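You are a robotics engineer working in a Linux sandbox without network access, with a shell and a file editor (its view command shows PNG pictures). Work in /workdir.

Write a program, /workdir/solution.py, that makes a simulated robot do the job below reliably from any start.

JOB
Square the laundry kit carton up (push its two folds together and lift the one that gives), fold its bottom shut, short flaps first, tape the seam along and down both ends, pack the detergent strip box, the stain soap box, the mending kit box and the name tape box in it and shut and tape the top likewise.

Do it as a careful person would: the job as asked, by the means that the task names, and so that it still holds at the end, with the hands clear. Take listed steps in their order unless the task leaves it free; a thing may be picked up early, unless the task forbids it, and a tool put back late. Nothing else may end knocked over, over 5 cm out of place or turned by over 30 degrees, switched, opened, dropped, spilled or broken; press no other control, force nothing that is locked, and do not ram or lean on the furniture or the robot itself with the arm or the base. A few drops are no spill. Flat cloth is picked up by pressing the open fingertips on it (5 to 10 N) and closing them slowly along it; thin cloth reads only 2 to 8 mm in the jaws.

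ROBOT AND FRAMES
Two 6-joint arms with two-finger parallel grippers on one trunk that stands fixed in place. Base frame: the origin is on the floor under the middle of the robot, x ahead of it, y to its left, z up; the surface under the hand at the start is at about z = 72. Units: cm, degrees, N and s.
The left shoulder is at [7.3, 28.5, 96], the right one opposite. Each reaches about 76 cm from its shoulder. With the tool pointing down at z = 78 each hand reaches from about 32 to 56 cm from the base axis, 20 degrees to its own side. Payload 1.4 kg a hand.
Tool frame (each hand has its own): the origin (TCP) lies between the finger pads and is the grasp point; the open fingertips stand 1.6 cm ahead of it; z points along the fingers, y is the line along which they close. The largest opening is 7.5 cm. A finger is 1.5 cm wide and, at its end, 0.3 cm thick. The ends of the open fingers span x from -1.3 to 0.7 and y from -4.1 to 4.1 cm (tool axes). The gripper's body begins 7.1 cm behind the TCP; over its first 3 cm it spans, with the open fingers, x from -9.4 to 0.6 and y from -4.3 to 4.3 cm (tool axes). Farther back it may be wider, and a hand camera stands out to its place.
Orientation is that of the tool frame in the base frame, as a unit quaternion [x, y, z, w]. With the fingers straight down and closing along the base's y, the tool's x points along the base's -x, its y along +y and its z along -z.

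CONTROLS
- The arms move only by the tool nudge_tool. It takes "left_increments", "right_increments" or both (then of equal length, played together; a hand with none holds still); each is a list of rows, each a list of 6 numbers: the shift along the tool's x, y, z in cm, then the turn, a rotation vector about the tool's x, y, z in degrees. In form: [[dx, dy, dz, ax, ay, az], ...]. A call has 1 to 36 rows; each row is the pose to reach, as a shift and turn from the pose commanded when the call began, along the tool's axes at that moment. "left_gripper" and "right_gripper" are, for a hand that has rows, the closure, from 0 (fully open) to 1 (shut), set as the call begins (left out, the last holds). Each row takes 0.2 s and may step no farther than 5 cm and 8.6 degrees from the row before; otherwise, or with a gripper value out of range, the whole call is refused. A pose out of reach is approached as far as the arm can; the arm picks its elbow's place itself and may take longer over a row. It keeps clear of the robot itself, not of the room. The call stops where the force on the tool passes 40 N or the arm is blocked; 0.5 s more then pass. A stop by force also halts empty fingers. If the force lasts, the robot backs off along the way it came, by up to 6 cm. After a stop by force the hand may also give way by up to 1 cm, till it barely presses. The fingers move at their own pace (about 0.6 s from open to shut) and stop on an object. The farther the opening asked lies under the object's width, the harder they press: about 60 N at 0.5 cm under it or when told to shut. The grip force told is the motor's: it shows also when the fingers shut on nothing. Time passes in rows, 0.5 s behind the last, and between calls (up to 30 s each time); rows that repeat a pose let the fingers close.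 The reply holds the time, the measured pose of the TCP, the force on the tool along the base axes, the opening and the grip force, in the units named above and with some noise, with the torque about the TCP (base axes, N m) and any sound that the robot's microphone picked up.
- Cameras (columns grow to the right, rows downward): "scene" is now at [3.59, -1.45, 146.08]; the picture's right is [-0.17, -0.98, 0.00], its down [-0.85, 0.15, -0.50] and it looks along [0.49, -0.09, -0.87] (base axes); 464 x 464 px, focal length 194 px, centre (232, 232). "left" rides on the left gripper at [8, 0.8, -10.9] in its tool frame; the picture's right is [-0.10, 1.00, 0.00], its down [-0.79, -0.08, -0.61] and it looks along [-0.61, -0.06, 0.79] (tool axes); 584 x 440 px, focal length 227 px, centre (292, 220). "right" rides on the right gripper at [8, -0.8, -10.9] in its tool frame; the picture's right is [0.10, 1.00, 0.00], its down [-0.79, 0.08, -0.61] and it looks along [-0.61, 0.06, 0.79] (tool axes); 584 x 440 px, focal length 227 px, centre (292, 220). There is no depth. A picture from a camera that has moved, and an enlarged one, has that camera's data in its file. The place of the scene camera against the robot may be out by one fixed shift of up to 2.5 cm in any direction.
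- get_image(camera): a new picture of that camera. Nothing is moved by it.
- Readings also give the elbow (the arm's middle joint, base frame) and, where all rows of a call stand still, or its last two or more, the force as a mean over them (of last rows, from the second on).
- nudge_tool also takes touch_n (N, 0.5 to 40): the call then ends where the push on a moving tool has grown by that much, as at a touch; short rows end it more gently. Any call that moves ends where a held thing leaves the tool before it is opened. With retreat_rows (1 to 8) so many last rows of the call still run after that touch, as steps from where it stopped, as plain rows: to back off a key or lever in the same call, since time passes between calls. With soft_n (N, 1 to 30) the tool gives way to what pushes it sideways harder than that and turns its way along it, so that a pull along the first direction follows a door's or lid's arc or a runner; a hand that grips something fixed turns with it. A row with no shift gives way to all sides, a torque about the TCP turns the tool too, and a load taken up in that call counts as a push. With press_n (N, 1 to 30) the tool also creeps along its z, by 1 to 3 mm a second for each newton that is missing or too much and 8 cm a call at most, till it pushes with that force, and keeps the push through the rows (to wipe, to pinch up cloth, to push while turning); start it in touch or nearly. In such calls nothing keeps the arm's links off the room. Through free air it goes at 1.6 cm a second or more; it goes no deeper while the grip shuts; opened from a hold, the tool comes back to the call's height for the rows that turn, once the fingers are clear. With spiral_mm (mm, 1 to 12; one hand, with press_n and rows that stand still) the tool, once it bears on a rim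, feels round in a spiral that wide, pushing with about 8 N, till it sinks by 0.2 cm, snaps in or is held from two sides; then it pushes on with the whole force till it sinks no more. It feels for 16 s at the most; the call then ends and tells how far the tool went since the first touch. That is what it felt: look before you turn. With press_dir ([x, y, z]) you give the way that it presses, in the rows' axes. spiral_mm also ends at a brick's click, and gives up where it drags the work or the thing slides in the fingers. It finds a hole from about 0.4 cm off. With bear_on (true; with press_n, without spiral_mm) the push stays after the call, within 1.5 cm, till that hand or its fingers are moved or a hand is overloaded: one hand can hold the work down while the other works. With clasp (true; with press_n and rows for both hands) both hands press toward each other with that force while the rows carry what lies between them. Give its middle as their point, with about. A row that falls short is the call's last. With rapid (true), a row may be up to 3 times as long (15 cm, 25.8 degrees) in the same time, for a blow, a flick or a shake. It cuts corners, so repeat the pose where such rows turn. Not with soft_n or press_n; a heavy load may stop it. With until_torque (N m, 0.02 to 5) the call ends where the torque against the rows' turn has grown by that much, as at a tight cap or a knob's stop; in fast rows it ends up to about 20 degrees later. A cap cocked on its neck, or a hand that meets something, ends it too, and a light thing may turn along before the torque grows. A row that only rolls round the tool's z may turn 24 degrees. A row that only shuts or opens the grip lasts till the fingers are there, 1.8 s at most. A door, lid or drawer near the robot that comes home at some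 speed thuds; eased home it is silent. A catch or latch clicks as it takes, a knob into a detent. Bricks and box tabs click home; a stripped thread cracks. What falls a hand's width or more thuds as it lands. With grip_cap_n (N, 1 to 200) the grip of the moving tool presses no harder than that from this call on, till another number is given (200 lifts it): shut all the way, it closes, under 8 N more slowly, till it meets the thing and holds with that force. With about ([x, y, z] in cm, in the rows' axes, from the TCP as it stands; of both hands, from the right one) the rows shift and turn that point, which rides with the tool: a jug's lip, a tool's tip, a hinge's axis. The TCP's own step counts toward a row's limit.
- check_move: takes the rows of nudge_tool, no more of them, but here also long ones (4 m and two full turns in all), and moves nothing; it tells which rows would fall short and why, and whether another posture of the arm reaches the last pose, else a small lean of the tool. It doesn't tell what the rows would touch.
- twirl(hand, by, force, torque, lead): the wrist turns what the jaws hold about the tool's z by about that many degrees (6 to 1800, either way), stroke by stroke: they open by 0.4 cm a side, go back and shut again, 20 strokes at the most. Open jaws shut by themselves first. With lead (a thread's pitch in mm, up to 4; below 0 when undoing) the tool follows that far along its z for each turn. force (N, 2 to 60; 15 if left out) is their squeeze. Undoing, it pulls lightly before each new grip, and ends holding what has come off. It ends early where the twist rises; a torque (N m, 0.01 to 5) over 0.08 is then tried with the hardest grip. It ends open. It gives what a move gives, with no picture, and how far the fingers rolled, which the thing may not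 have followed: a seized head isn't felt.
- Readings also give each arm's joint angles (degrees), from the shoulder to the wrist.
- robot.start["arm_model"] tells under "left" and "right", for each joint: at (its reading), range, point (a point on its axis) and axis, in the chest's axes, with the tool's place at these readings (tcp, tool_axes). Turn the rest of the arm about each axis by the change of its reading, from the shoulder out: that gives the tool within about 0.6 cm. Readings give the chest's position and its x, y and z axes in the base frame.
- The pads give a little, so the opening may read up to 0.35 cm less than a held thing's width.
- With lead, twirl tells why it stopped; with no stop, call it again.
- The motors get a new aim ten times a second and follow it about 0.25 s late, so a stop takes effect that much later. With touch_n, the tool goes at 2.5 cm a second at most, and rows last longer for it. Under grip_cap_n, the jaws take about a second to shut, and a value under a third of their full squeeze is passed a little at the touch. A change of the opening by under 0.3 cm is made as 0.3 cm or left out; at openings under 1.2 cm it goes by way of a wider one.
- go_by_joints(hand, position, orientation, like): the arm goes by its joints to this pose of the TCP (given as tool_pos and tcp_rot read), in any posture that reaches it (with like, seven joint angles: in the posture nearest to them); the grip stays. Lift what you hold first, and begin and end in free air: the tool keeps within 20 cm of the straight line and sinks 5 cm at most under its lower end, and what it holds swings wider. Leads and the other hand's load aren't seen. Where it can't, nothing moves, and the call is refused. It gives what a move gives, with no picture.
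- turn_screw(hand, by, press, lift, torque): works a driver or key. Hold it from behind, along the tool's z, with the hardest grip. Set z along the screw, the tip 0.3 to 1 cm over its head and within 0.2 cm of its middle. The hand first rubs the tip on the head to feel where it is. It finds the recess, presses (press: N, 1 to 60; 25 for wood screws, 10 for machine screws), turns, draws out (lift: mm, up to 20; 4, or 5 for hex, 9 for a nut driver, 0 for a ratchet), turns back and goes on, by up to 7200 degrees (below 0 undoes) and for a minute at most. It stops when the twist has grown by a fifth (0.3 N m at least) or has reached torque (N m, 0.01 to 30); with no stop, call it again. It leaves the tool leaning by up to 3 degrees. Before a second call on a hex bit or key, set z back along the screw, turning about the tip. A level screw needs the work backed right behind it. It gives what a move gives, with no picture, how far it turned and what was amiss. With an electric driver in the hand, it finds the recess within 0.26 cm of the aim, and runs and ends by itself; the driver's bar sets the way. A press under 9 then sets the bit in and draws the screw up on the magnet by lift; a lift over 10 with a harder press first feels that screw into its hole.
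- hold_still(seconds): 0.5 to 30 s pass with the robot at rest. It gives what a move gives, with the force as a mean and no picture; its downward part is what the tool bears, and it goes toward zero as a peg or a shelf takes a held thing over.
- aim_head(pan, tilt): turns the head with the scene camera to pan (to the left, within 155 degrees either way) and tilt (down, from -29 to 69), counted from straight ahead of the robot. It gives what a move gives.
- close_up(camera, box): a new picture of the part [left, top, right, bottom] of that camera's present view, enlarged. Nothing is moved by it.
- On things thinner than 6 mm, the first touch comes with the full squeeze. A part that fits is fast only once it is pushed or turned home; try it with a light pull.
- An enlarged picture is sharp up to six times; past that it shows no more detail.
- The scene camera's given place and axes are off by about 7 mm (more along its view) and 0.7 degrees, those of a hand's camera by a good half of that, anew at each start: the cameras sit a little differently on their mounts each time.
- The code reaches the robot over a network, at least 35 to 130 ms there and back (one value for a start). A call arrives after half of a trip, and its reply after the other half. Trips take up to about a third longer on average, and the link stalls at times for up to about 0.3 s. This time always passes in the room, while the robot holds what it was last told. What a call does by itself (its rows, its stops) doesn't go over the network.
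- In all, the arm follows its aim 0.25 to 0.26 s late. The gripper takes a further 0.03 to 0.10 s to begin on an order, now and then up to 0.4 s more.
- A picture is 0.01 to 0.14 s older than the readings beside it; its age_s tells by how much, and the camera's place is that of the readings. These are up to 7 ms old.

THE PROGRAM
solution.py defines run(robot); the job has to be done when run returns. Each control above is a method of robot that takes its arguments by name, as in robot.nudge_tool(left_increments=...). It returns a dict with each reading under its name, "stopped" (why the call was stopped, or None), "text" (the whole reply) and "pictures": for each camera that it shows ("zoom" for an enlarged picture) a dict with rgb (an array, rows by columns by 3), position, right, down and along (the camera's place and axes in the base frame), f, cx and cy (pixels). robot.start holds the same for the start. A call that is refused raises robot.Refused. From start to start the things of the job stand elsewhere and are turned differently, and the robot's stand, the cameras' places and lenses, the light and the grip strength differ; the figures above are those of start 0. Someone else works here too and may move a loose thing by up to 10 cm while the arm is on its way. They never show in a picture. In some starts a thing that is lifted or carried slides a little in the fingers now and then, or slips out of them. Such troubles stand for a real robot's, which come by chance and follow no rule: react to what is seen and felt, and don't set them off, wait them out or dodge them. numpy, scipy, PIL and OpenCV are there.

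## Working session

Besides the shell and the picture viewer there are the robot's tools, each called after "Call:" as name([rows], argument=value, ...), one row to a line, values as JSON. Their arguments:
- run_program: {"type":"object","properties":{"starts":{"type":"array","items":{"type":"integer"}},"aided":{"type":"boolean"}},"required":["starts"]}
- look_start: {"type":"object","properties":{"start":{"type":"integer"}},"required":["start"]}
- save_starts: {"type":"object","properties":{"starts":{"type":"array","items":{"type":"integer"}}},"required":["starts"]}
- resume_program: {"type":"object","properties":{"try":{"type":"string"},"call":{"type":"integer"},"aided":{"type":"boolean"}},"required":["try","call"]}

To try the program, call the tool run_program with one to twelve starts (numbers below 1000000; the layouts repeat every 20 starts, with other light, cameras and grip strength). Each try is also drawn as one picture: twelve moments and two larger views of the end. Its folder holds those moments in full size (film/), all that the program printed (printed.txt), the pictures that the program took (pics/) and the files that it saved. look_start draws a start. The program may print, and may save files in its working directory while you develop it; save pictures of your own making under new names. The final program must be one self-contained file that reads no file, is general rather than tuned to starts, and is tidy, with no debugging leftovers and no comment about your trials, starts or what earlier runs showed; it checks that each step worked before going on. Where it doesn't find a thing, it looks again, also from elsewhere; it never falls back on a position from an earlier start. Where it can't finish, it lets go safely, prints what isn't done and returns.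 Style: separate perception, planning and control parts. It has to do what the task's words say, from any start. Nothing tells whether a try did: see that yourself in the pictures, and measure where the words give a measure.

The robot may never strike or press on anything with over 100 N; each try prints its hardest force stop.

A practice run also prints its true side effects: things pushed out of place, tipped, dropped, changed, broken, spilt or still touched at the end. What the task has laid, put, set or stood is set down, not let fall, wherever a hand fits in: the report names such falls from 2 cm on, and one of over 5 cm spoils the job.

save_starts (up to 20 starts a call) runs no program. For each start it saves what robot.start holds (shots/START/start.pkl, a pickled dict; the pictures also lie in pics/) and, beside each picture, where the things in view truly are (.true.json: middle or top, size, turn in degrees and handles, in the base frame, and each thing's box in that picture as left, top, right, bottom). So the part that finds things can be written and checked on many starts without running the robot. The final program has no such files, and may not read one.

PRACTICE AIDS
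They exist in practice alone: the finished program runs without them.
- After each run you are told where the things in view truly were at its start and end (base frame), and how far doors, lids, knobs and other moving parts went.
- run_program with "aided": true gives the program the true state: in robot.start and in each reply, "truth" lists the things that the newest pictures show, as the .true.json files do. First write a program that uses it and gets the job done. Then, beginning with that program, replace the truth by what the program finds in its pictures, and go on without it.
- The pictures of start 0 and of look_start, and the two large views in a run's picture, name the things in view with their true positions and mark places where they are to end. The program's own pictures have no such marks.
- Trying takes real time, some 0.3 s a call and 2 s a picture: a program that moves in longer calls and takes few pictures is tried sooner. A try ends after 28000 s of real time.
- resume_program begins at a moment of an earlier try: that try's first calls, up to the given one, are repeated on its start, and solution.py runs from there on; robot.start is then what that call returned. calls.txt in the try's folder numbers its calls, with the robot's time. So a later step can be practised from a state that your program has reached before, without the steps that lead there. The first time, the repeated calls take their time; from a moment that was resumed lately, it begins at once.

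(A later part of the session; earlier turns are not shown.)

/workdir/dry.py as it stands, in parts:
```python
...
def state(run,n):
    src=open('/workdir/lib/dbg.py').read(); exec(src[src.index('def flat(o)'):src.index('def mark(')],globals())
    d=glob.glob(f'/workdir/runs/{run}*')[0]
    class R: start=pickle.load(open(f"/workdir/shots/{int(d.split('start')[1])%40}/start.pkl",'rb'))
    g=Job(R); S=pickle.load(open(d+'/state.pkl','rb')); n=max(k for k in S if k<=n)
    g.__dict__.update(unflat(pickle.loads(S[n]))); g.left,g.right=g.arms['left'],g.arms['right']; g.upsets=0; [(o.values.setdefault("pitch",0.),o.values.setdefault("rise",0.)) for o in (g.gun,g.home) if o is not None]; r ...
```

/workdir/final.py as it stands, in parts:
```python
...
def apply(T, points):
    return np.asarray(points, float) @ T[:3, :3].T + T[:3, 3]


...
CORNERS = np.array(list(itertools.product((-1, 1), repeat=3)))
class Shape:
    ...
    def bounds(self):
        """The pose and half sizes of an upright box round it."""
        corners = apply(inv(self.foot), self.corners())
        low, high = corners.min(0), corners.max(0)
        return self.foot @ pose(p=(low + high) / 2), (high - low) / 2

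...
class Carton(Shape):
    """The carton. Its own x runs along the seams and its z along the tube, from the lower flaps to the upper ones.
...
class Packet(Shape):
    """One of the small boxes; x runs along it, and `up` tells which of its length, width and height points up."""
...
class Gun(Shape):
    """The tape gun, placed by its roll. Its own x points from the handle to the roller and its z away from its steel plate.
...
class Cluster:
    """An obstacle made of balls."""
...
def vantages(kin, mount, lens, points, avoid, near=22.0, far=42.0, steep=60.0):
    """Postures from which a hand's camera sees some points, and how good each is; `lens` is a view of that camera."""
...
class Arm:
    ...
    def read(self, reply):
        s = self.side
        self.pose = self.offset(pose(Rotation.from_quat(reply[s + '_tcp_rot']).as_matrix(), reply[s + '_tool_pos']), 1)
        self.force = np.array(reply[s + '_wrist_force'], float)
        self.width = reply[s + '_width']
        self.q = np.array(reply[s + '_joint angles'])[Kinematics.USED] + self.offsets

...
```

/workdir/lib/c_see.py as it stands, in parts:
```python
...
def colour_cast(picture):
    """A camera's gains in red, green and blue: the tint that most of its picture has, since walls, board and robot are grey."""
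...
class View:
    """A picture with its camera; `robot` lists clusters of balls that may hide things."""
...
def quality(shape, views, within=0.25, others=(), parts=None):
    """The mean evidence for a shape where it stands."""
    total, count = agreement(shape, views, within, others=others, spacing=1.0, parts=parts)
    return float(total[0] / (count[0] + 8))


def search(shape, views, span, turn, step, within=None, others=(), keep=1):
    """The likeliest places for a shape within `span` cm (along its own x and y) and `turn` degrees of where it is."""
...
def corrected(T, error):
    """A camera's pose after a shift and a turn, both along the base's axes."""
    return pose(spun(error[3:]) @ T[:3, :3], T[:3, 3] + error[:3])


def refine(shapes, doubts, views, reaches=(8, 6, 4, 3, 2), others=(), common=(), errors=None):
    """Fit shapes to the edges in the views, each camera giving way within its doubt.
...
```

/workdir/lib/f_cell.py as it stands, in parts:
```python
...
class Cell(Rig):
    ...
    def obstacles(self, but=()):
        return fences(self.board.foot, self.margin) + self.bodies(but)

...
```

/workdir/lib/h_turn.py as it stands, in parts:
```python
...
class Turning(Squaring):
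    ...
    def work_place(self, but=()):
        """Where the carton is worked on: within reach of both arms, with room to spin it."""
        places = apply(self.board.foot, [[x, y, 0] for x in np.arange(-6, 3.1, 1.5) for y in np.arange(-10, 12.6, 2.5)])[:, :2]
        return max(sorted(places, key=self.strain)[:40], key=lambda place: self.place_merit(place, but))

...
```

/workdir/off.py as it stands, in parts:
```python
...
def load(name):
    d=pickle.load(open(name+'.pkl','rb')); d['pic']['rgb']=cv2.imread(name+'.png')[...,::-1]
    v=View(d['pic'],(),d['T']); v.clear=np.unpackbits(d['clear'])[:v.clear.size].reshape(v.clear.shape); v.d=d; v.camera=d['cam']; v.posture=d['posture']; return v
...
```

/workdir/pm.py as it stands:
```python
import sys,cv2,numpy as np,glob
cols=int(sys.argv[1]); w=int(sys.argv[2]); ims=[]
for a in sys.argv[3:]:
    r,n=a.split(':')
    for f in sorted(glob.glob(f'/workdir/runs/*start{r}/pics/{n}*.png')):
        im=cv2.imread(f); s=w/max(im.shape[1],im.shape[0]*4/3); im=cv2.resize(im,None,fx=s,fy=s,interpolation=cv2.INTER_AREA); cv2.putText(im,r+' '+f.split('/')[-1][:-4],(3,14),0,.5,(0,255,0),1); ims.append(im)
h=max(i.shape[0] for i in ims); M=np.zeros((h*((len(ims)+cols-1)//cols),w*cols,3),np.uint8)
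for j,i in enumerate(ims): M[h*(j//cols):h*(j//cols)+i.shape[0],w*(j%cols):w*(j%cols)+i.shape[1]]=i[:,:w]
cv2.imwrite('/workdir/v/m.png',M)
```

View /workdir/v/m.png

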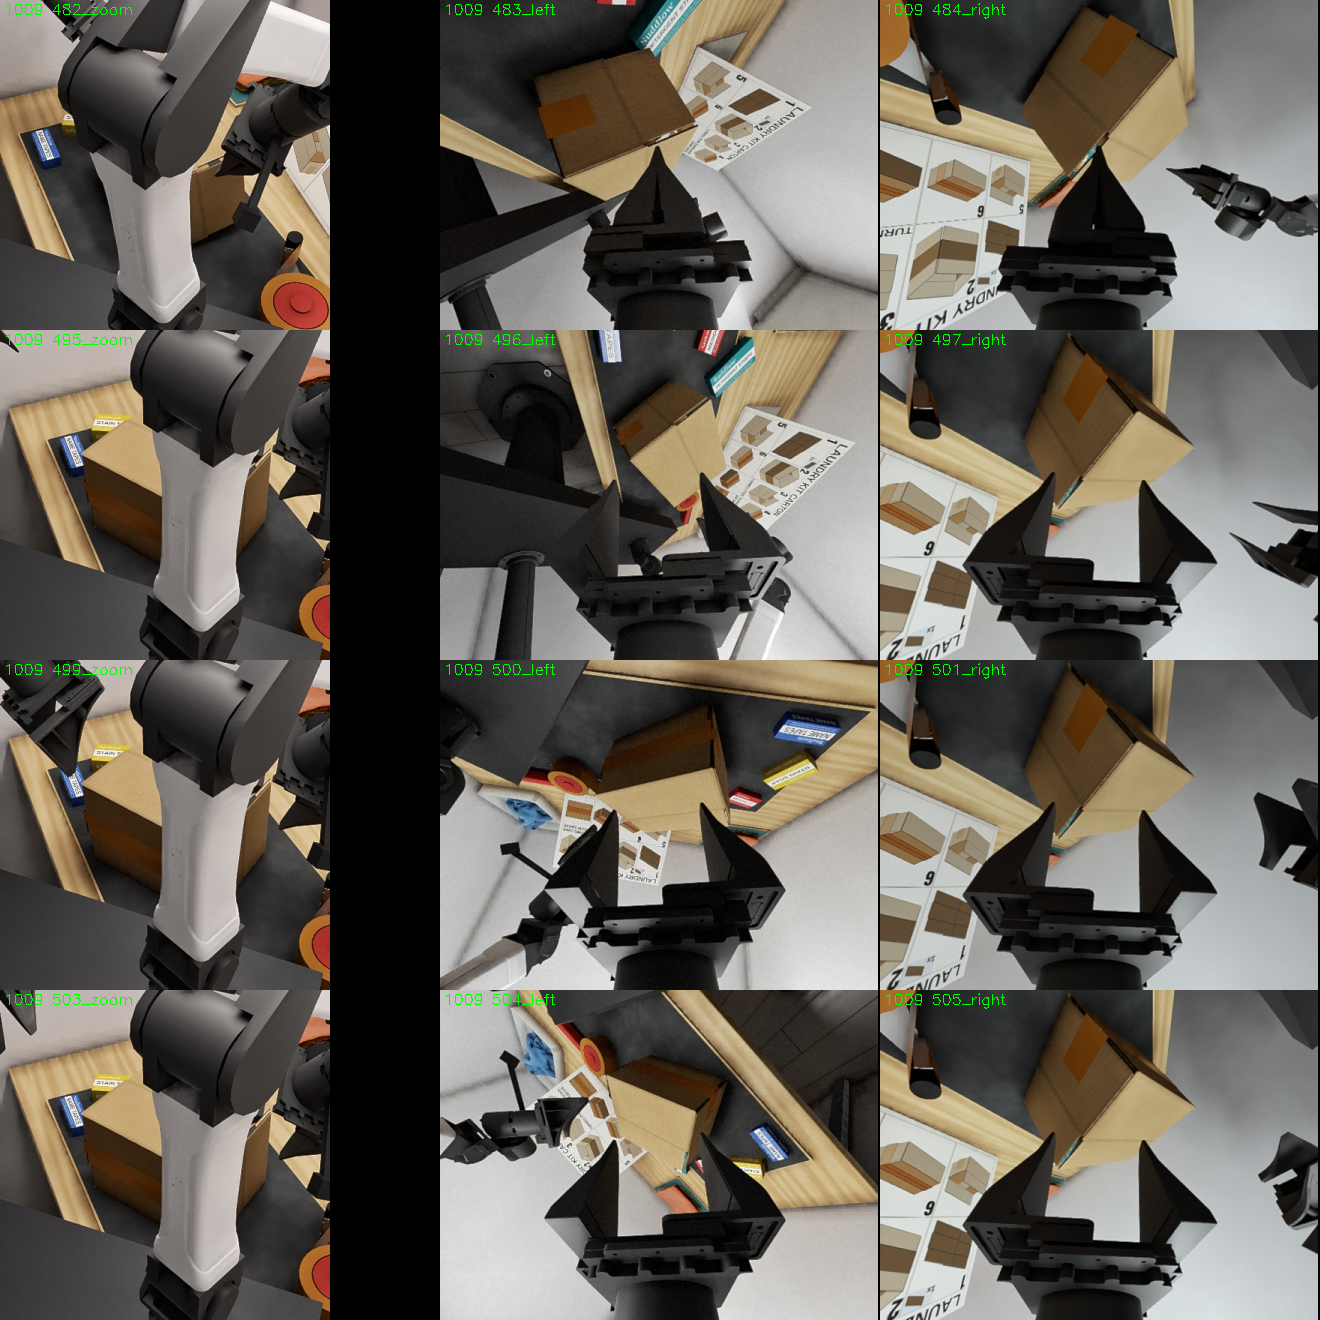

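```bash
cd /workdir && sed -n 1,235p lib/c_see.py; sed -n 150,223p lib/f_cell.py; python3 pm.py 3 440 1009:466 1009:467 1009:468 1009:477 1009:478 1009:479 1007:480 1007:481 1007:492 1007:493 1007:508 1007:509 1007:512 1007:513 1007:515 1007:516 1007:523 1007:524 1007:539 1007:540
```

```text
# ======================================================================================
# Perception: pictures, and models fitted to their edges
# ======================================================================================

def band(value, low, high, soft):
    return np.clip(np.minimum(value - low, high - value) / soft + 0.5, 0, 1)


def camera_pose(picture):
    return pose(squared(np.column_stack([picture['right'], picture['down'], picture['along']])), picture['position'])


def colour_cast(picture):
    """A camera's gains in red, green and blue: the tint that most of its picture has, since walls, board and robot are grey."""
    rgb = cv2.GaussianBlur(np.asarray(picture['rgb'], np.float32), (0, 0), 1.5).reshape(-1, 3)
    rgb = rgb[(rgb.max(1) > 35) & (rgb.max(1) < 250)] + 1
    tints = np.arange(-0.6, 0.61, 0.02)
    counts = np.histogram2d(*np.log(rgb[:, ::2] / rgb[:, 1:2]).T, [np.append(tints, 0.62) - 0.01] * 2)[0]
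    counts = cv2.GaussianBlur(counts, (0, 0), 2) * np.exp(-(tints[:, None] ** 2 + tints ** 2) / 0.3)
    red, blue = np.unravel_index(np.argmax(counts), counts.shape)
    gains = np.exp([tints[red], 0, tints[blue]])
    return np.float32(gains / gains.mean())


def hidden(eye, points, T, half):
    """Which points lie behind one of some boxes, seen from the eye."""
    origin = (eye - T[:, :3, 3])[:, None] @ T[:, :3, :3]
    way = unit(points - eye) @ T[:, :3, :3] + 1e-9
    a, b = (0.03 - half[:, None] - origin) / way, (half[:, None] - 0.03 - origin) / way
    enter, leave = np.minimum(a, b).max(-1), np.maximum(a, b).min(-1)
    return ((enter < leave) & (enter > 0) & (enter < np.linalg.norm(points - eye, axis=-1) - 0.25)).any(0)


class View:
    """A picture with its camera; `robot` lists clusters of balls that may hide things."""
    TURNS = 16
    DOUBT = np.array([0.2, 0.2, 0.2, 0.4, 0.4, 0.4])

    def __init__(self, picture, robot=(), T=None):
        self.rgb = np.ascontiguousarray(picture['rgb'], dtype=np.uint8)
        self.T = camera_pose(picture) if T is None else T
        self.f, self.centre = picture['f'], np.array([picture['cx'], picture['cy']]) - 0.5
        self.size = np.array(self.rgb.shape[1::-1])
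        self.tone = cv2.GaussianBlur(np.log(self.rgb.astype(np.float32) + 40), (0, 0), 0.7)
        grid = np.stack(np.meshgrid(*(np.arange(1.5, n, 4) for n in self.size)), -1)
        covered = hidden(self.T[:3, 3], self.T[:3, 3] + 500 * self.rays(grid.reshape(-1, 2)), PLATFORM.T[None], PLATFORM.half[None])
        self.clear = cv2.resize((~covered).reshape(grid.shape[:2]).astype(np.uint8), self.rgb.shape[1::-1])
        for balls in robot:
            self.blot(balls)
        self.clear = cv2.erode(self.clear, np.ones((7, 7), np.uint8), borderValue=0)
        self.doubt = self.DOUBT
        self.coupling, self.cast = None, 1.0
        self.cache, self.maps = {}, {}

    def blot(self, balls):
        ring = np.array([[cos(a), sin(a), 0] for a in range(0, 360, 30)])
        p = apply(inv(self.T), balls[:, :3])
        ahead = p[:, 2] > 1.5
        if ahead.any():
            p = (p[ahead, None] + ring * balls[ahead, 3, None, None] * 1.1).reshape(-1, 3)
            pixels = np.clip(p[:, :2] / p[:, 2:] * self.f + self.centre, -4000, 4000)
            cv2.fillConvexPoly(self.clear, cv2.convexHull(pixels.astype(np.int32)), 0)

    def project(self, points, T=None):
        p = apply(inv(self.T if T is None else T), points)
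        return p[..., :2] / np.maximum(p[..., 2:], 1e-3) * self.f + self.centre

    def look_up(self, image, pixels, *layer):
        u = np.clip(np.rint(pixels), 0, self.size - 1).astype(int)
        return image[(*layer, u[..., 1], u[..., 0])]

    def rays(self, pixels):
        d = (np.asarray(pixels, float) - self.centre) / self.f
        return unit(np.concatenate([d, np.ones(d.shape[:-1] + (1,))], -1)) @ self.T[:3, :3].T

    def shows(self, points):
        """Which points are in the picture and not behind the robot."""
        return self.look_up(self.clear, self.project(points)) > 0

    def scale(self, point):
        """Pixels per cm at a point."""
        return self.f / max(np.linalg.norm(np.asarray(point) - self.T[:3, 3]), 5.0)

    def colour(self, names):
        """For each pixel, how well it has one of the named colours (0 to 1)."""
        if 'hsv' not in self.cache:
            rgb = cv2.GaussianBlur(self.rgb.astype(np.float32), (0, 0), 0.8) / self.cast + 1
            top = rgb.max(-1)
            grey = rgb[(rgb.min(-1) > 0.75 * top) & (top > 35) & (top < 245)]
            if len(grey) > 500:
                rgb /= np.median(grey / grey.mean(1, keepdims=True), 0)
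            self.cache['hsv'] = cv2.split(cv2.cvtColor(rgb / 255, cv2.COLOR_RGB2HSV))
        hue, sat, val = self.cache['hsv']
        for name in names:
            if name not in self.cache:
                (h0, h1), sats, vals = PALETTE[name]
                self.cache[name] = (band((hue - h0 + 20) % 360 - 20, 0, h1 - h0, 5) if h1 > h0 else 1) * \
                    band(sat, *sats, 0.08) * band(val, *vals, 0.06)
        return np.max([self.cache[name] for name in names], 0)

    def evidence(self, colours, reach):
        """Maps (0 to 255), one for each way that an outline's outside can face, of an edge within `reach` pixels that has
        the colours on its inside; the last map is that of the colours."""
        key = (colours, reach)
        if key not in self.maps:
            if 'edges' not in self.cache:
                gx, gy = (cv2.Sobel(self.tone, cv2.CV_32F, i, 1 - i, scale=0.125) for i in (1, 0))
                xx, yy, xy = (gx * gx).sum(-1), (gy * gy).sum(-1), (gx * gy).sum(-1)
                size = np.sqrt((xx - yy) ** 2 + 4 * xy * xy) + 1e-9
                self.cache['edges'] = np.clip((np.sqrt(size) - 0.012) / 0.05, 0, 1), (xx - yy) / size, 2 * xy / size
            strength, c2, s2 = self.cache['edges']
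            inside, maps = self.colour(colours), []
            disc = cv2.getStructuringElement(cv2.MORPH_ELLIPSE, (2 * reach + 1,) * 2)
            for angle in np.arange(self.TURNS) * 360 / self.TURNS:
                fitting = np.clip((c2 * cos(2 * angle) + s2 * sin(2 * angle) - 0.6) / 0.25, 0, 1)
                behind = np.roll(inside, (round(3 * sin(angle)), round(3 * cos(angle))), (0, 1))
                edges = cv2.blur((strength * fitting * behind).astype(np.float32), (3, 3))
                maps.append(cv2.blur(cv2.dilate(np.minimum(1.5 * edges, 1), disc), (reach | 1,) * 2))
            self.maps = {**dict(list(self.maps.items())[-1:]), key: (255 * np.array(maps + [inside])).astype(np.uint8)}
        return self.maps[key]

    def edges(self, pixels, normals, reach):
        """How far along each normal the nearest clear edge lies, and how clear it is."""
        steps = np.arange(-reach - 2, reach + 3, dtype=np.float32)
        across = pixels[:, None] + normals[:, None] * steps[:, None]
        profile = 0
        for side in (-2.5, -1.2, 0, 1.2, 2.5):
            grid = (across + side * normals[:, None, ::-1] * [1, -1]).astype(np.float32)
            profile = profile + cv2.remap(self.tone, grid, None, cv2.INTER_LINEAR, borderMode=cv2.BORDER_REPLICATE) / 5
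        slope = np.linalg.norm(profile[:, 2:] - profile[:, :-2], axis=-1) / 2
        a, b, c = slope[:, :-2], slope[:, 1:-1], slope[:, 2:]
        clear = np.clip(b - 0.008, 0, None) / (b + 0.04) * ((b >= a) & (b > c))
        best = np.arange(len(pixels)), np.argmax(clear * np.exp(-(steps[2:-2] / reach) ** 2), 1)
        fine = (a[best] - c[best]) / (2 * np.minimum(a[best] + c[best] - 2 * b[best], -1e-6))
        return steps[2:-2][best[1]] + np.clip(fine, -0.5, 0.5), clear[best]


PALETTE = {'dark': ((0, 0), (-1, 0.3), (-1, 0.52)),
           'card': ((22, 48), (0.27, 0.8), (0.1, 2)),
           'amber': ((20, 44), (0.62, 2), (0.12, 2)),
           'red': ((340, 372), (0.22, 2), (0.15, 2)),
           'yellow': ((43.5, 66), (0.33, 2), (0.15, 2)),
           'teal': ((165, 198), (0.22, 2), (0.1, 2)),
           'blue': ((208, 240), (0.28, 2), (0.12, 2))}

BOX_EDGES = [(axis, (axis + 1) % 3, (axis + 2) % 3, a, b) for axis in range(3) for a in (-1, 1) for b in (-1, 1)]


class Outline:
    """Points on the edges and faces of a shape that a view shows; they ride on the shape's parts."""

    def __init__(self, shape, view, others=(), spacing=1.0, whole=False):
        T, half = shape.parts()
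        eye, step = view.T[:3, 3], shape.SPACING * spacing
        rings, edges, faces = shape.rings(), [], []
        for i in sorted(set(range(len(T))) - {ring[0] for ring in rings} - set(shape.SHINY)):
            local, h = apply(inv(T[i]), eye), half[i]
            for k, m, n, a, b in BOX_EDGES:
                facing = int(a * local[m] > h[m]) + int(b * local[n] > h[n])
                if h[k] > 0.5 and (facing == 1 or (facing == 2 and min(h[m], h[n]) > 0.5)):
                    count = max(1, round(2 * h[k] / step))
                    rows = np.zeros((count, 10))
                    rows[:, 1 + k] = (np.arange(count) + 0.5) / count * 2 * (h[k] - 0.2) - (h[k] - 0.2)
                    rows[:, 0], rows[:, 1 + m], rows[:, 1 + n], rows[:, 4 + k] = i, a * h[m], b * h[n], 1
                    rows[:, 7 + m], rows[:, 7 + n] = a * h[m], b * h[n]
                    edges.append(rows)
            k = int(np.argmin(h))
            grid = np.array([[a, b] for a in (-0.7, 0, 0.7) for b in (-0.7, 0, 0.7)])
            faces.append(np.column_stack([np.full(9, i), np.insert(grid, k, np.sign(local[k]), 1) * h]))
        for i, height, radius in rings:
            local, angles = apply(inv(T[i]), eye), np.linspace(0, 360, round(6.3 * radius / step), endpoint=False)
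            rows = np.array([[i, radius * cos(a), radius * sin(a), height, -sin(a), cos(a), 0, cos(a), sin(a), 0] for a in angles])
            edges.append(rows[(local[2] / height > 1) | ((rows[:, 7:] @ local > radius) & (radius > half[i, 0]))])
        hiding = [np.concatenate(each) for each in zip((T, half), *(other.parts() for other in others))]

        def visible(rows):
            points = self.on(T, rows)
            return rows[~hidden(eye, points, *hiding) & (whole | view.shows(points))]

        self.edge, self.face = visible(np.vstack(edges)), visible(np.vstack(faces))
        self.points, self.inner = self.on(T, self.edge), self.on(T, self.face)
        turn = T[self.edge[:, 0].astype(int), :3, :3]
        self.along, self.out = ((turn @ self.edge[:, k:k + 3, None])[..., 0] for k in (4, 7))
        self.pixels = view.project(self.points)
        self.normals = self.facing(view, self.points, self.along, unit(self.out))

    @staticmethod
    def on(T, rows):
        T = T[rows[:, 0].astype(int)]
        return (T[:, :3, :3] @ rows[:, 1:4, None])[..., 0] + T[:, :3, 3]

    @staticmethod
    def facing(view, points, along, out):
        pixels = view.project(points)
        normals = unit((view.project(points + 0.1 * along) - pixels + 1e-9)[..., ::-1] * [1, -1])
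        return normals * np.where(((view.project(points + 0.1 * out) - pixels) * normals).sum(-1, keepdims=True) < 0, -1, 1)


def agreement(shape, views, within, shifts=np.zeros((1, 3)), others=(), spacing=1.5, parts=None):
    """For each shift of a shape, the evidence summed over its visible points, and their number."""
    total, count = np.zeros(len(shifts)), np.zeros(len(shifts))
    for view in views:
        line = Outline(shape, view, others, spacing, whole=True)
        reach = int(np.clip(2 ** round(math.log2(within * view.scale(shape.foot[:3, 3]))), 1, 16))
        maps = view.evidence(shape.COLOURS, reach)
        turn = np.rint(np.arctan2(line.normals[:, 1], line.normals[:, 0]) * View.TURNS / (2 * np.pi)).astype(int) % View.TURNS
        layers, points = np.concatenate([turn, np.full(len(line.inner), View.TURNS)]), np.vstack([line.points, line.inner])
        if parts is not None:
            chosen = np.isin(np.concatenate([line.edge[:, 0], line.face[:, 0]]), parts)
            layers, points = layers[chosen], points[chosen]
        pixels = view.project(points + shifts[:, None])
        seen = view.look_up(view.clear, pixels)
        total += (view.look_up(maps, pixels, layers) * seen).sum(1) / 255
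        count += seen.sum(1)
    return total, count


def quality(shape, views, within=0.25, others=(), parts=None):
    """The mean evidence for a shape where it stands."""
    total, count = agreement(shape, views, within, others=others, spacing=1.0, parts=parts)
    return float(total[0] / (count[0] + 8))


def search(shape, views, span, turn, step, within=None, others=(), keep=1):
    """The likeliest places for a shape within `span` cm (along its own x and y) and `turn` degrees of where it is."""
    axes = [np.linspace(-s, s, 2 * math.ceil(s / step) + 1) for s in np.broadcast_to(span, 2)]
    shifts = np.stack([*np.meshgrid(*axes), np.zeros((len(axes[1]), len(axes[0])))], -1).reshape(-1, 3) @ shape.foot[:3, :3].T
    radius = np.linalg.norm(shape.bounds()[1][:2])
    yaws = shape['yaw'] + np.linspace(-turn, turn, 2 * math.ceil(math.radians(turn) * radius / step / 1.5) + 1)
    merit = []
    for yaw in yaws:
        total, count = agreement(shape.changed(yaw=yaw), views, within or 0.7 * step, shifts, others, 2.0)
        merit.append(total - 0.35 * count)
        """The part of the scene camera's picture round some points, enlarged; None if they lie outside it."""
        lens = self.lenses['scene']
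        pixels = lens.project(points, corrected(lens.T, self.scene_error))
        low, high = pixels.min(0), pixels.max(0)
        half = min(max((high - low).max() / 2 + spare * lens.scale(points.mean(0)), 45), lens.size.min() / 2)
        middle = np.clip((low + high) / 2, half, lens.size - half)
        if np.abs(middle - (low + high) / 2).max() > half:
            return None
        box = [int(n) for n in (*(middle - half), *(middle + half))]
        return self.view_of('scene', self.call('close_up', camera='scene', box=box)['pictures']['zoom'])

    def glance(self, shape, spare=6.0):
        """Views of a shape from where the cameras are now."""
        views, (T, half) = [self.overview(shape.corners(), spare)], shape.bounds()
        points = apply(T, np.vstack([CORNERS, 0.5 * CORNERS]) * half)
        for side, arm in self.arms.items():
            lens = self.lenses[side]
            if lens.look_up(lens.clear, lens.project(points, arm.pose @ arm.mount)).mean() > 0.25:
                views.append(self.view(side))
        return [view for view in views if view is not None]

    def vantage(self, side, points, unlike=(), avoid=(), **where):
        """A pose from which a hand sees the points, near its present one and unlike the given postures."""
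        arm = self.arms[side]
        q, merit = vantages(arm.kin, arm.mount, self.lenses[side], points, self.obstacles() + list(avoid), **where)
        if not len(q):
            return None
        merit -= 0.004 * np.abs(q - arm.q).sum(1)
        for taken in unlike:
            merit -= 4 * np.exp(-np.sum(((q - taken) / [22, 30, 30, 30, 22, 45]) ** 2, 1))
        return arm.kin.forward(q[np.argmax(merit)])

    def look_from(self, side, points, **where):
        other = self.other(side)
        T = self.vantage(side, points, avoid=[Cluster(other.balls() + [0, 0, 0, 1])], **where)
        if T is None:
            self.make_way(other.side, np.column_stack([points + 15 * Z, np.full(len(points), 10)]))
            T = self.vantage(side, points, avoid=[Cluster(other.balls())], **where)
        if T is not None:
            self.go(side, T, OPEN, hold=2)
        return self.view(side)

    def back_off(self, shape, elsewhere=False):
        """Take both hands to where they see a shape and do not hide it from the scene camera."""
        T, half = shape.bounds()
        points, eye = apply(T, CORNERS * (half + [2, 2, 0])), self.lenses['scene'].T[:3, 3]
        sight = Cluster(np.array([[*(T[:3, 3] * (1 - s) + eye * s), 9 * (1 - s)] for s in np.linspace(0.15, 0.8, 8)]))
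        goals, avoid = {}, [sight]
        for side in ('right', 'left'):
            arm = self.arms[side]
            goal = self.vantage(side, points, [arm.q] * elsewhere, avoid, near=30, far=52, steep=45)
            goals[side] = arm.aim if goal is None else goal
            avoid.append(Cluster(arm.kin.balls(arm.kin.solve(goals[side]), OPEN) + [0, 0, 0, 1]))
        self.go_both(**goals, hold=2)
        if min(self.left.width, self.right.width) < OPEN - 0.5:
            self.move(self.left.aim, self.right.aim, grip={side: OPEN for side, arm in self.arms.items() if arm.load is None}, hold=2)

    def watch(self, shape, elsewhere=False):
        self.back_off(shape, elsewhere)
        return self.glance(shape, 10)

    def confirm(self, thing):
        """Look once more just before touching a thing, in case someone has moved it."""
        views, others = self.glance(thing, 12), self.loose([thing])
        here = quality(thing, views, 0.7, others)
        if here < 0.75:
            found = search(search(thing, views, 11, 25, thing.SPACING * 1.3, others=others)[0], views, 1.5, 6, 0.5, others=others)[0]
            there = quality(found, views, 0.7, others)
            print('  confirm', thing.name, round(here, 2), round(there, 2), np.round(gap(found.foot, thing.foot), 1), len(views))
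            if gap(found.foot, thing.foot)[0] > 2 and there > max(here + 0.12, 0.5):
                thing.values.update(found.values)
                raise Upset(f'the {thing.name} has been moved')

    def patch(self, x, y, half_x, half_y, height=0.0):
```

View /workdir/v/m.png

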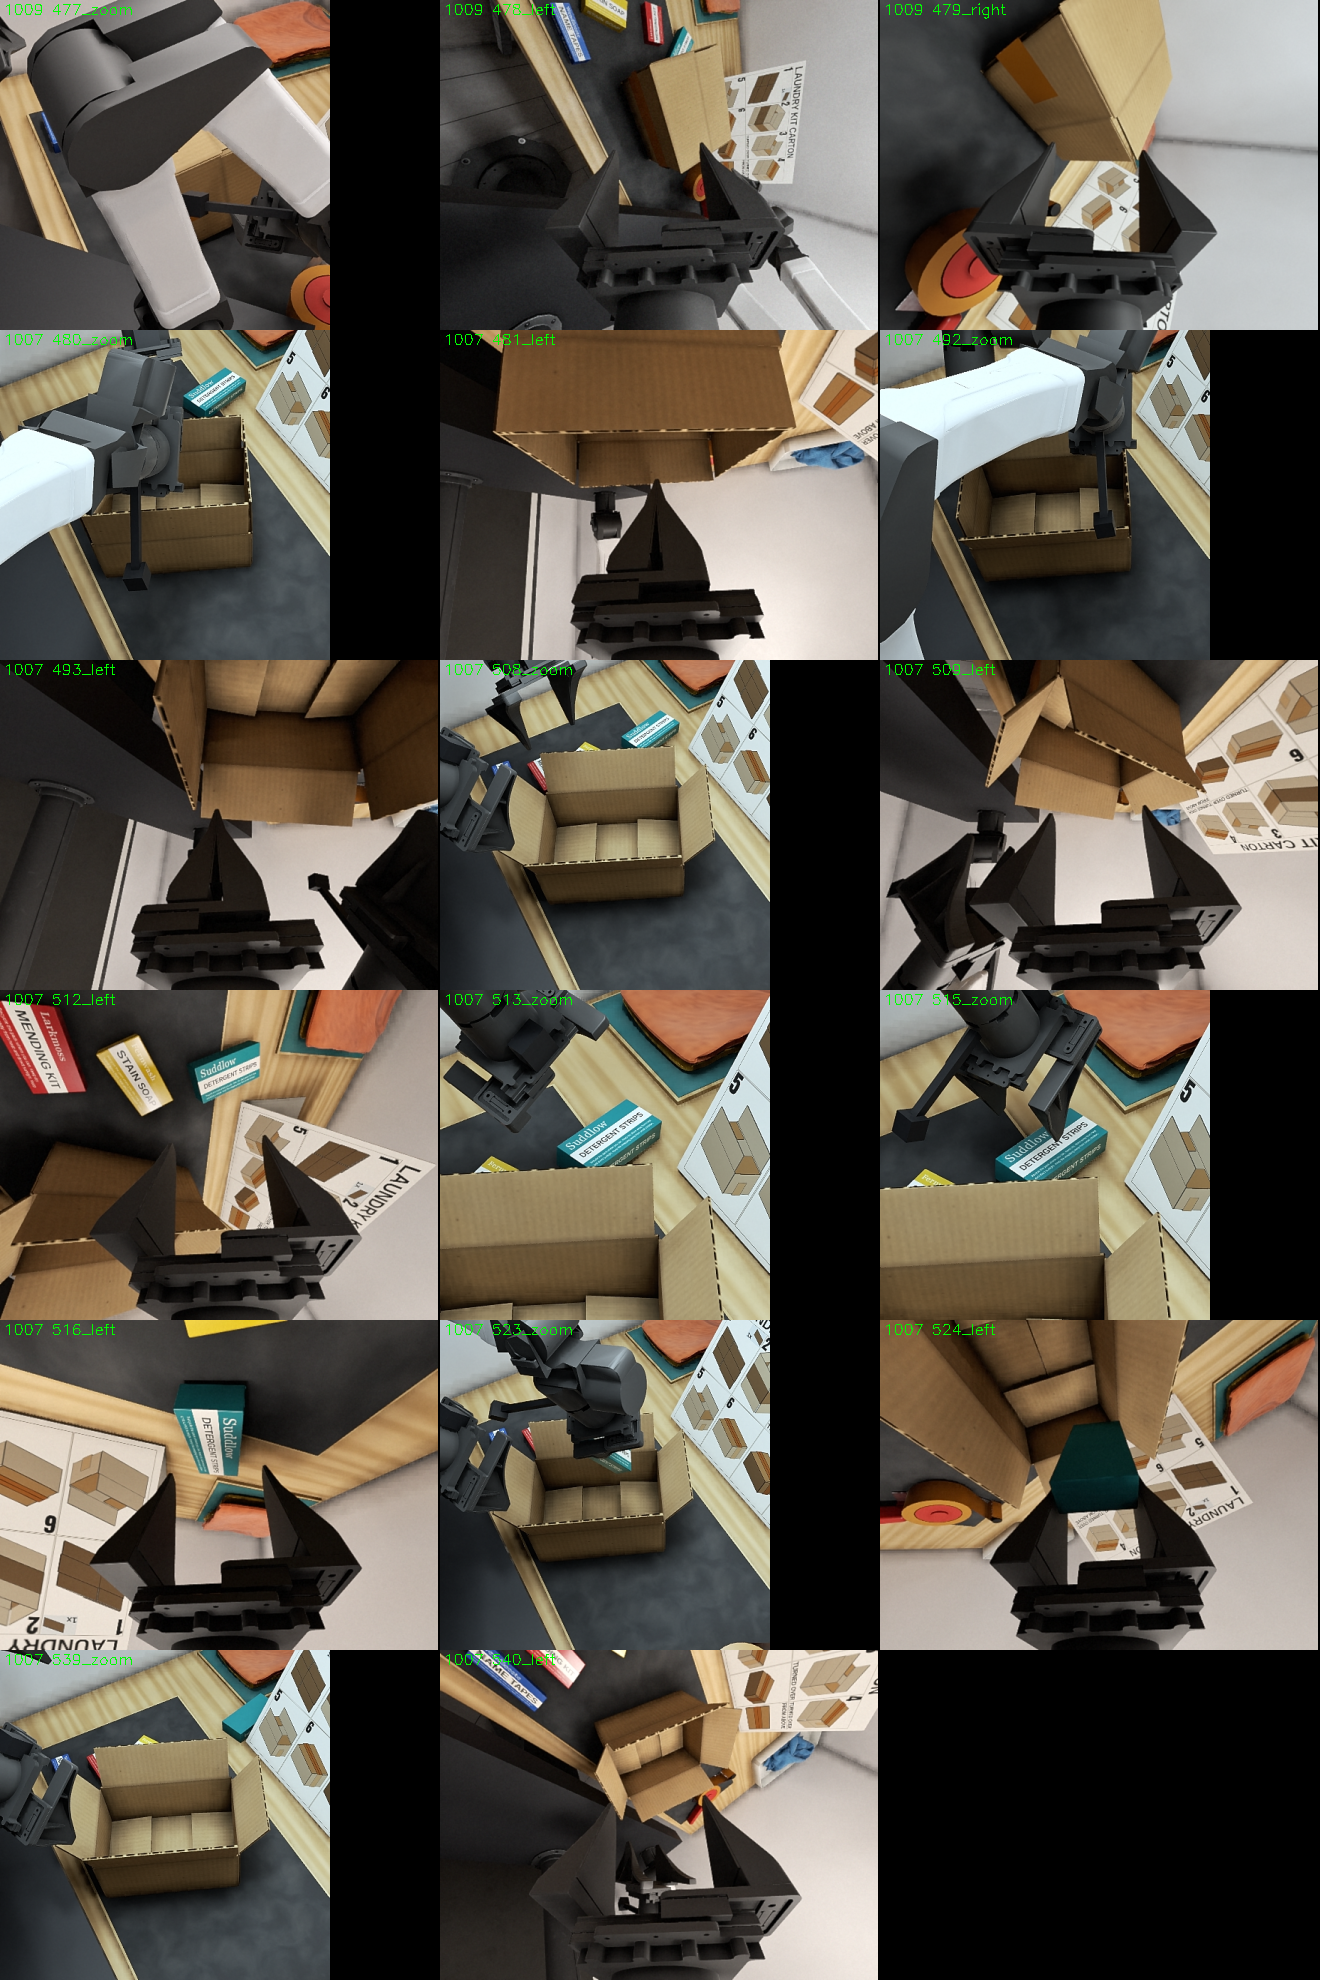

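```bash
cd /workdir && sed -n 236,300p lib/c_see.py; grep -n "def view_of" -A22 lib/f_cell.py; grep -n "def go_both" -A34 lib/f_cell.py; grep -n "def vantages" -A34 lib/d_room.py; for n in 479 484 497 501 505; do python3 -c "
import json;j=json.load(open('runs/150_start1009/pics/${n}_right.json'));print($n,j['position'],j['along'])"; done; tail -n 26 runs/150_start1007/calls.txt | tr '\n' ';'
```

```text
    merit, found = np.array(merit), []
    for _ in range(keep):
        i, j = np.unravel_index(np.argmax(merit), merit.shape)
        found.append(shape.changed(x=shape['x'] + shifts[j, 0], y=shape['y'] + shifts[j, 1], yaw=yaws[i]))
        near = np.hypot(np.radians(yaws - yaws[i])[:, None] * radius / 1.5, np.linalg.norm(shifts - shifts[j], axis=1))
        merit[near < 2.5 * step] = -np.inf
    return found


def corrected(T, error):
    """A camera's pose after a shift and a turn, both along the base's axes."""
    return pose(spun(error[3:]) @ T[:3, :3], T[:3, 3] + error[:3])


def refine(shapes, doubts, views, reaches=(8, 6, 4, 3, 2), others=(), common=(), errors=None):
    """Fit shapes to the edges in the views, each camera giving way within its doubt.

    `doubts` names each shape's free parameters with their spreads. `common` holds the spreads of errors that act on
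    the cameras through their `coupling`. Returns the shapes, those errors and each camera's whole error."""
    free = [(i, name, spread) for i, doubt in enumerate(doubts) for name, spread in doubt.items()]
    spreads = np.concatenate([[spread for *_, spread in free], common] + [view.doubt for view in views])
    shared, n = slice(len(free), len(free) + len(common)), len(spreads)
    maps = np.zeros((len(views), 6, n))
    for v, view in enumerate(views):
        maps[v, :, shared.stop + 6 * v:shared.stop + 6 * v + 6] = np.eye(6)
        if len(common):
            maps[v, :, shared] = view.coupling
    change, given = np.zeros(n), [view.T for view in views]
    if errors is not None:
        change[shared.stop:] = np.ravel(errors)

    def moved():
        now = [shape.changed() for shape in shapes]
        for (i, name, _), amount in zip(free, change):
            now[i].values[name] += amount
        return now

    for reach in reaches:
        now = moved()
        nudged = [now[i].changed(**{name: now[i][name] + 0.05}).parts()[0] for i, name, _ in free]
        rows, offsets, weights = [np.zeros((0, n))], [[]], [[]]
        for view, T, to_camera in zip(views, given, maps):
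            view.T = corrected(T, to_camera @ change)
            for i, shape in enumerate(now):
                line = Outline(shape, view, [*now[:i], *now[i + 1:], *others])
                if not len(line.points):
                    continue

                def slope(points):
                    return ((view.project(points) - line.pixels) * line.normals).sum(-1) / 0.05

                turns = np.cross(math.radians(0.05) * np.eye(3)[:, None], line.points - view.T[:3, 3])
                J = np.vstack([slope(line.points - 0.05 * np.eye(3)[:, None]), slope(line.points - turns)]).T @ to_camera
                for k in range(len(free)):
                    if free[k][0] == i:
                        J[:, k] = slope(Outline.on(nudged[k], line.edge))
                offset, clear = view.edges(line.pixels, line.normals, reach)
                own = view.look_up(view.colour(shape.COLOURS), line.pixels + line.normals * (offset[:, None] - 2.5))
                rows.append(J)
                offsets.append(offset)
                weights.append(clear * (0.15 + 0.85 * own))
            view.T = T
        J, offset, weight, step = np.vstack(rows), np.concatenate(offsets), np.concatenate(weights), np.zeros(n)
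        for scale in (1.0, 0.6, 0.35, 0.3):
            width = max(scale * reach, 0.8)
133:    def view_of(self, camera, picture):
134-        robot = []
135-        for side, arm in self.arms.items():
136-            balls = arm.balls()
137-            robot += limbs(balls)[:3 if side == camera else None] + ([] if arm.load is None else [balls[-len(arm.load):]])
138-        if camera == 'scene':
139-            view = View(picture, robot, corrected(camera_pose(picture), self.scene_error))
140-        else:
141-            view = View(picture, robot, self.arms[camera].pose @ self.arms[camera].mount)
142-            view.posture = self.arms[camera].q
143-        view.camera, view.cast = camera, self.casts[camera]
144-        return view
145-
146-    def view(self, camera):
147-        return self.view_of(camera, self.call('get_image', camera=camera)['pictures'][camera])
148-
149-    def overview(self, points, spare=6.0):
150-        """The part of the scene camera's picture round some points, enlarged; None if they lie outside it."""
151-        lens = self.lenses['scene']
152-        pixels = lens.project(points, corrected(lens.T, self.scene_error))
153-        low, high = pixels.min(0), pixels.max(0)
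154-        half = min(max((high - low).max() / 2 + spare * lens.scale(points.mean(0)), 45), lens.size.min() / 2)
155-        middle = np.clip((low + high) / 2, half, lens.size - half)
93:    def go_both(self, left, right, opening=None, **options):
94-        """Take both hands to their poses, together if the straight ways are free."""
95-        goals = {'left': left, 'right': right}
96-        for side in goals:
97-            self.settle(side)
98-        ways = {side: np.linspace(arm.kin.solve(arm.aim), arm.kin.solve(goals[side]), 24) for side, arm in self.arms.items()}
99-        balls = {side: arm.kin.balls(ways[side], OPEN, arm.load) for side, arm in self.arms.items()}
100-        rooms = [room(arm.kin, ways[side], OPEN, self.obstacles(), load=arm.load) for side, arm in self.arms.items()]
101-        if all(r.min() > min(2.5, r[0] - 0.3, r[-1] - 0.3) for r in rooms + [apart(balls['left'], balls['right']) - 1]):
102-            n = max(2, int(max(np.abs(way[-1] - way[0]).max() for way in ways.values()) / 5.5) + 2)
103-            rows = {side: list(arm.kin.forward(np.linspace(ways[side][0], ways[side][-1], n)[1:-1])) + [goals[side]]
104-                    for side, arm in self.arms.items()}
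105-            grip = {side: opening for side, arm in self.arms.items() if opening is not None and arm.load is None}
106-            if not self.move(**rows, **{'speed': 22, 'spin': 42, 'grip': grip, **options}):
107-                return
108-        first = max(self.arms, key=lambda side: apart(balls[side][-1], self.other(side).balls()))
109-        for side in (first, self.other(first).side):
110-            self.go(side, goals[side], opening, **options)
111-
112-    def make_way(self, side, balls, wanted=5.0):
113-        """Move an idle arm off the space that the other one needs; True if it moved."""
114-        arm, needed = self.arms[side], Cluster(np.reshape(balls, (-1, 4)))
115-        if arm.busy or needed.distance(arm.balls()) > wanted - 1:
116-            return False
117-        self.settle(side)
118-        chance = np.random.default_rng(2)
119-        q = chance.uniform([-60, -45, 50, 10, 55, -60], [60, 30, 135, 78, 125, 60], (1500, 6))
120-        q[:, 0] += arm.kin.STRAIGHT[0] + 20 * arm.way * -arm.kin.signs[0]
121-        avoid = self.obstacles() + [Cluster(self.other(side).balls())]
122-        free = room(arm.kin, q, arm.width, avoid, load=arm.load)
123-        able = (free > 2) & (np.abs(arm.kin.solve(arm.kin.forward(q)) - q).max(1) < 1) & (arm.kin.forward(q)[:, 2, 3] < 125)
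124-        q, free = q[able], free[able]
125-        if not len(q):
126-            return False
127-        merit = np.minimum(needed.distance(arm.kin.balls(q, arm.width, arm.load)), wanted + 2) + np.minimum(free, 4)
141:def vantages(kin, mount, lens, points, avoid, near=22.0, far=42.0, steep=60.0):
142-    """Postures from which a hand's camera sees some points, and how good each is; `lens` is a view of that camera."""
143-    chance, n = np.random.default_rng(1), 9000
144-    azimuth, roll = chance.uniform(0, 2 * np.pi, (2, n, 1))
145-    rise, distance = np.radians(chance.uniform(30, 89, (n, 1))), chance.uniform(near, far, (n, 1))
146-    ray = np.hstack([np.cos(azimuth) * np.cos(rise), np.sin(azimuth) * np.cos(rise), -np.sin(rise)])
147-    side = unit(np.cross(ray, Z))
148-    side = side * np.cos(roll) + np.cross(ray, side) * np.sin(roll)
149-    T = np.tile(np.eye(4), (n, 1, 1))
150-    T[:, :3, :3] = np.stack([np.cross(side, ray), side, ray], -1) @ Rotation.from_rotvec(Y * chance.uniform(0.2, 0.45, (n, 1))).as_matrix()
151-    T[:, :3, 3] = points.mean(0) - ray * distance - T[:, :3, :3] @ mount[:3, 3]
152-    q = kin.solve(T)
153-    able = np.flatnonzero(kin.margin(q) > 10)
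154-    able = able[room(kin, q[able], OPEN, avoid) > 2] if len(able) else able
155-    seen = np.array([np.mean(lens.look_up(lens.clear, lens.project(points, eye)) *
156-                             ~hidden(eye[:3, 3], points, PLATFORM.T[None], PLATFORM.half[None] + 1)) for eye in T[able] @ mount])
157-    merit = 10 * seen - 0.05 * np.abs(np.degrees(rise[able, 0]) - steep) - 0.04 * distance[able, 0]
158-    return q[able], merit + (np.minimum(room(kin, q[able], OPEN, avoid), 4.5) if len(able) else 0)
479 [17.69, -29.16, 98.98] [0.851, -0.1464, -0.5044]
484 [20.31, -36.12, 99.31] [0.8466, 0.3965, -0.355]
497 [21.64, -39.52, 99.2] [0.7247, 0.5989, -0.3407]
501 [21.64, -39.52, 99.2] [0.7248, 0.5987, -0.3408]
505 [21.64, -39.52, 99.2] [0.7248, 0.5987, -0.3408]
469 968.2 s nudge_tool;470 971.5 s nudge_tool;471 972.9 s nudge_tool;472 977.5 s nudge_tool;473 977.6 s close_up;474 977.6 s get_image;475 977.7 s get_image;476 979.5 s nudge_tool;477 983.5 s nudge_tool;478 985.9 s nudge_tool;479 987.0 s nudge_tool;480 987.8 s go_by_joints;481 992.0 s nudge_tool;482 993.7 s nudge_tool;483 995.6 s nudge_tool;484 996.8 s nudge_tool;485 997.6 s go_by_joints;486 998.4 s go_by_joints;487 1003.9 s nudge_tool;488 1004.0 s close_up;489 1004.0 s get_image;490 1004.1 s get_image;491 1007.6 s nudge_tool;492 1007.6 s get_image;493 1007.7 s close_up;494 1016.4 s nudge_tool;
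```

```bash
cd /workdir && sed -n 300,345p lib/c_see.py | grep -n "def fitted" -A22; sed -n 20,92p lib/f_cell.py; cat > t7.py <<'E'
exec(open('dry.py').read())
g=state('147_start49',10**6); g.margin=0
print(g.board.values)
g.gun=Gun(23.7,-48.3,43); g.packets={n:Packet(x,y,a,n) for n,(x,y,a) in zip(Packet.KINDS,((61.3,-19.3,-7),(55.7,2.4,-75),(61.4,-9.1,30),(46.2,6.3,-137)))}
up=dict.fromkeys(Carton.UPPER,90); lo=dict.fromkeys(Carton.LOWER,90)
print('place',g.work_place())
for c in (Carton(34.6,-16.7,255,'lying',**up),Carton(34,-17,255,'upright',**lo)):
  g.carton=c
  T,half=c.bounds(); print(T[:3,3],half)
  points,eye=apply(T,CORNERS*(half+[2,2,0])),g.lenses['scene'].T[:3,3]; print('eye',eye)
  sight=Cluster(np.array([[*(T[:3,3]*(1-s)+eye*s),9*(1-s)] for s in np.linspace(0.15,0.8,8)]))
  arm=g.right
  for av in ([sight],[]):
    q,m=vantages(arm.kin,arm.mount,g.lenses['right'],points,g.obstacles()+av,near=30,far=52,steep=45); print(len(q), m.max() if len(q) else None)
def load(n,cam):
    j=json.load(open(f'runs/150_start1009/pics/{n}_{cam}.json')); j['rgb']=cv2.imread(f'runs/150_start1009/pics/{n}_{cam}.png')[...,::-1]
    v=View(j); v.cast=colour_cast(j); v.camera=cam
    if cam!='zoom': v.clear=v.clear*g.lenses[cam].clear; v.doubt=np.array([.5,.5,.5,3,3,3.])
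    return v
c=Carton(34.6,-16.7,255,'lying',**up)
for n,cam in ((496,'left'),(500,'left'),(504,'left'),(497,'right')):
    v=load(n,cam); print(n,cam,'raw',round(quality(c,[v]),2),end=' ')
    f=search(c,[v],5,10,0.7)[0]; (f2,),_,e=refine([f],[{}],[v],(12,8,6,4,3,2)); v.T=corrected(v.T,e[0]); print(np.round(list(f.values.values())[:3],1),e[0].round(1),round(quality(f2,[v]),2))
E
timeout 200 python3 t7.py 2>&1 | cut -c1-250
```

```text
            self.lenses[side] = View(robot.start['pictures'][side], own, far_off @ arm.mount)

    # ---- planning

    def loose(self, but=()):
        return [thing for thing in (self.carton, self.gun, *self.packets.values())
                if thing is not None and not any(thing is skipped for skipped in but)]

    def bodies(self, but=()):
        return [Cluster(thing.balls()) if isinstance(thing, Gun) else Block(*thing.bounds()) for thing in self.loose(but)]

    def obstacles(self, but=()):
        return fences(self.board.foot, self.margin) + self.bodies(but)

    def ranked(self, side, options, way, opening=0.0, but=(), touch=(), avoid=(), load=None):
        arm, chance = self.arms[side], np.random.default_rng(self.upsets)
        options = [(cost + 0.5 * self.upsets * chance.uniform(), choice) for cost, choice in options]
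        return choose(arm.kin, options, way, opening, self.obstacles(but) + list(avoid), touch, arm.load if load is None else load)

    def plan(self, side, options, way, least=-0.5, **limits):
        """The option for which the poses `way(*option)` leave one arm the most room."""
        _, left, choice, _ = self.ranked(side, options, way, **limits)[0]
        if left < least:
            raise Failed(f'the {side} arm has no room for its next move')
        return choice

    def rank_both(self, left, right, opening=0.0, **limits):
        """The room left and the best options for two arms at once; each is given as (options, way)."""
        ranked = [self.ranked(side, *task, opening=opening, **limits) for side, task in (('left', left), ('right', right))]
        return choose_pair([self.left.kin, self.right.kin], ranked, opening)

    def plan_both(self, left, right, least=-0.5, **limits):
        left, *choices = self.rank_both(left, right, **limits)
        if left < least:
            raise Failed('the arms have no room for their next move')
        return choices

    # ---- moving

    def go(self, side, goal, opening=None, but=(), **options):
        """Take one hand to a pose through free air."""
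        arm = self.arms[side]
        opening = opening if arm.load is None else None
        width = arm.width if opening is None else max(opening, arm.width)
        for _ in range(4):
            self.settle(side)
            start, end = arm.kin.solve(arm.aim), arm.kin.solve(goal)
            if arm.kin.margin(end) < -3:
                raise Failed(f'the {side} hand cannot reach where it is needed')
            avoid = self.obstacles(but) + [Block(self.board.foot, [60, 60, 0.01]), Cluster(self.other(side).balls())]
            over = apply(self.board.foot, [0, -25, 0]) if arm.load is not None and isinstance(arm.held, Gun) else None
            postures, left = route(arm.kin, arm.q if np.isnan(start).any() else start, end, width, avoid, arm.load, over)
            needed = arm.kin.balls(np.linspace(arm.q, end, 5), width, arm.load)
            if (left < 0.5 or avoid[-1].distance(needed[-1]) < 1) and self.make_way(self.other(side).side, needed):
                continue
            why = self.follow(side, postures, goal, grip=None if opening is None else {side: opening}, **options)
            if not why:
                return
            if 'other' not in why or not self.make_way(self.other(side).side, needed, 10):
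                if self.move(**{side: shifted(arm.pose, 3 * Z)}, speed=8):
                    self.get_free(side)
        raise Upset(f'the {side} arm is blocked')

    def get_free(self, side):
        """Take an arm that cannot go on to a near posture with more room."""
        arm = self.arms[side]
        q = arm.q + np.random.default_rng(self.upsets).normal(size=(600, 6)) * [8, 8, 10, 12, 14, 10]
        free = room(arm.kin, q, arm.width, self.obstacles() + [Cluster(self.other(side).balls())], load=arm.load)
        sinking = np.maximum(arm.pose[2, 3] - arm.kin.forward(q)[:, 2, 3], 0)
        for i in np.argsort(0.03 * np.abs(q - arm.q).sum(1) + sinking - np.minimum(free, 4))[:6]:
            if self.jump(side, arm.kin.forward(q[i])):
                return

{'x': np.float64(30.741784887183357), 'y': np.float64(-28.066077626095083), 'yaw': np.float64(-44.19004546233232)}
place [ 36.23 -15.97]
[ 38.23 -17.67  80.76] [11.36  8.99  7.86]
eye [ 29.99  -1.74 172.96]
217 12.079748579658698
489 12.079748579658698
[ 34.   -17.    81.89] [11.36  7.86  8.99]
eye [ 29.99  -1.74 172.96]
90 10.781463456257406
286 11.772833827432438
496 left raw 0.69 [ 34.4 -17.3 258.3] [-0.2  0.1  0.2  0.3  0.4  0.8] 0.79
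500 left raw 0.42 [ 35.5 -18.2 258.3] [ 0.  -0.3 -0.1  0.2 -0.4  0.5] 0.59
504 left raw 0.45 [ 35.6 -17.6 258.3] [-0.1 -0.1  0.1  0.6 -1.1 -0.3] 0.64
497 right raw 0.49 [ 35.9 -14.4 255. ] [ 0.5  0.4 -0.  -0.7  0.3  0.2] 0.86
```

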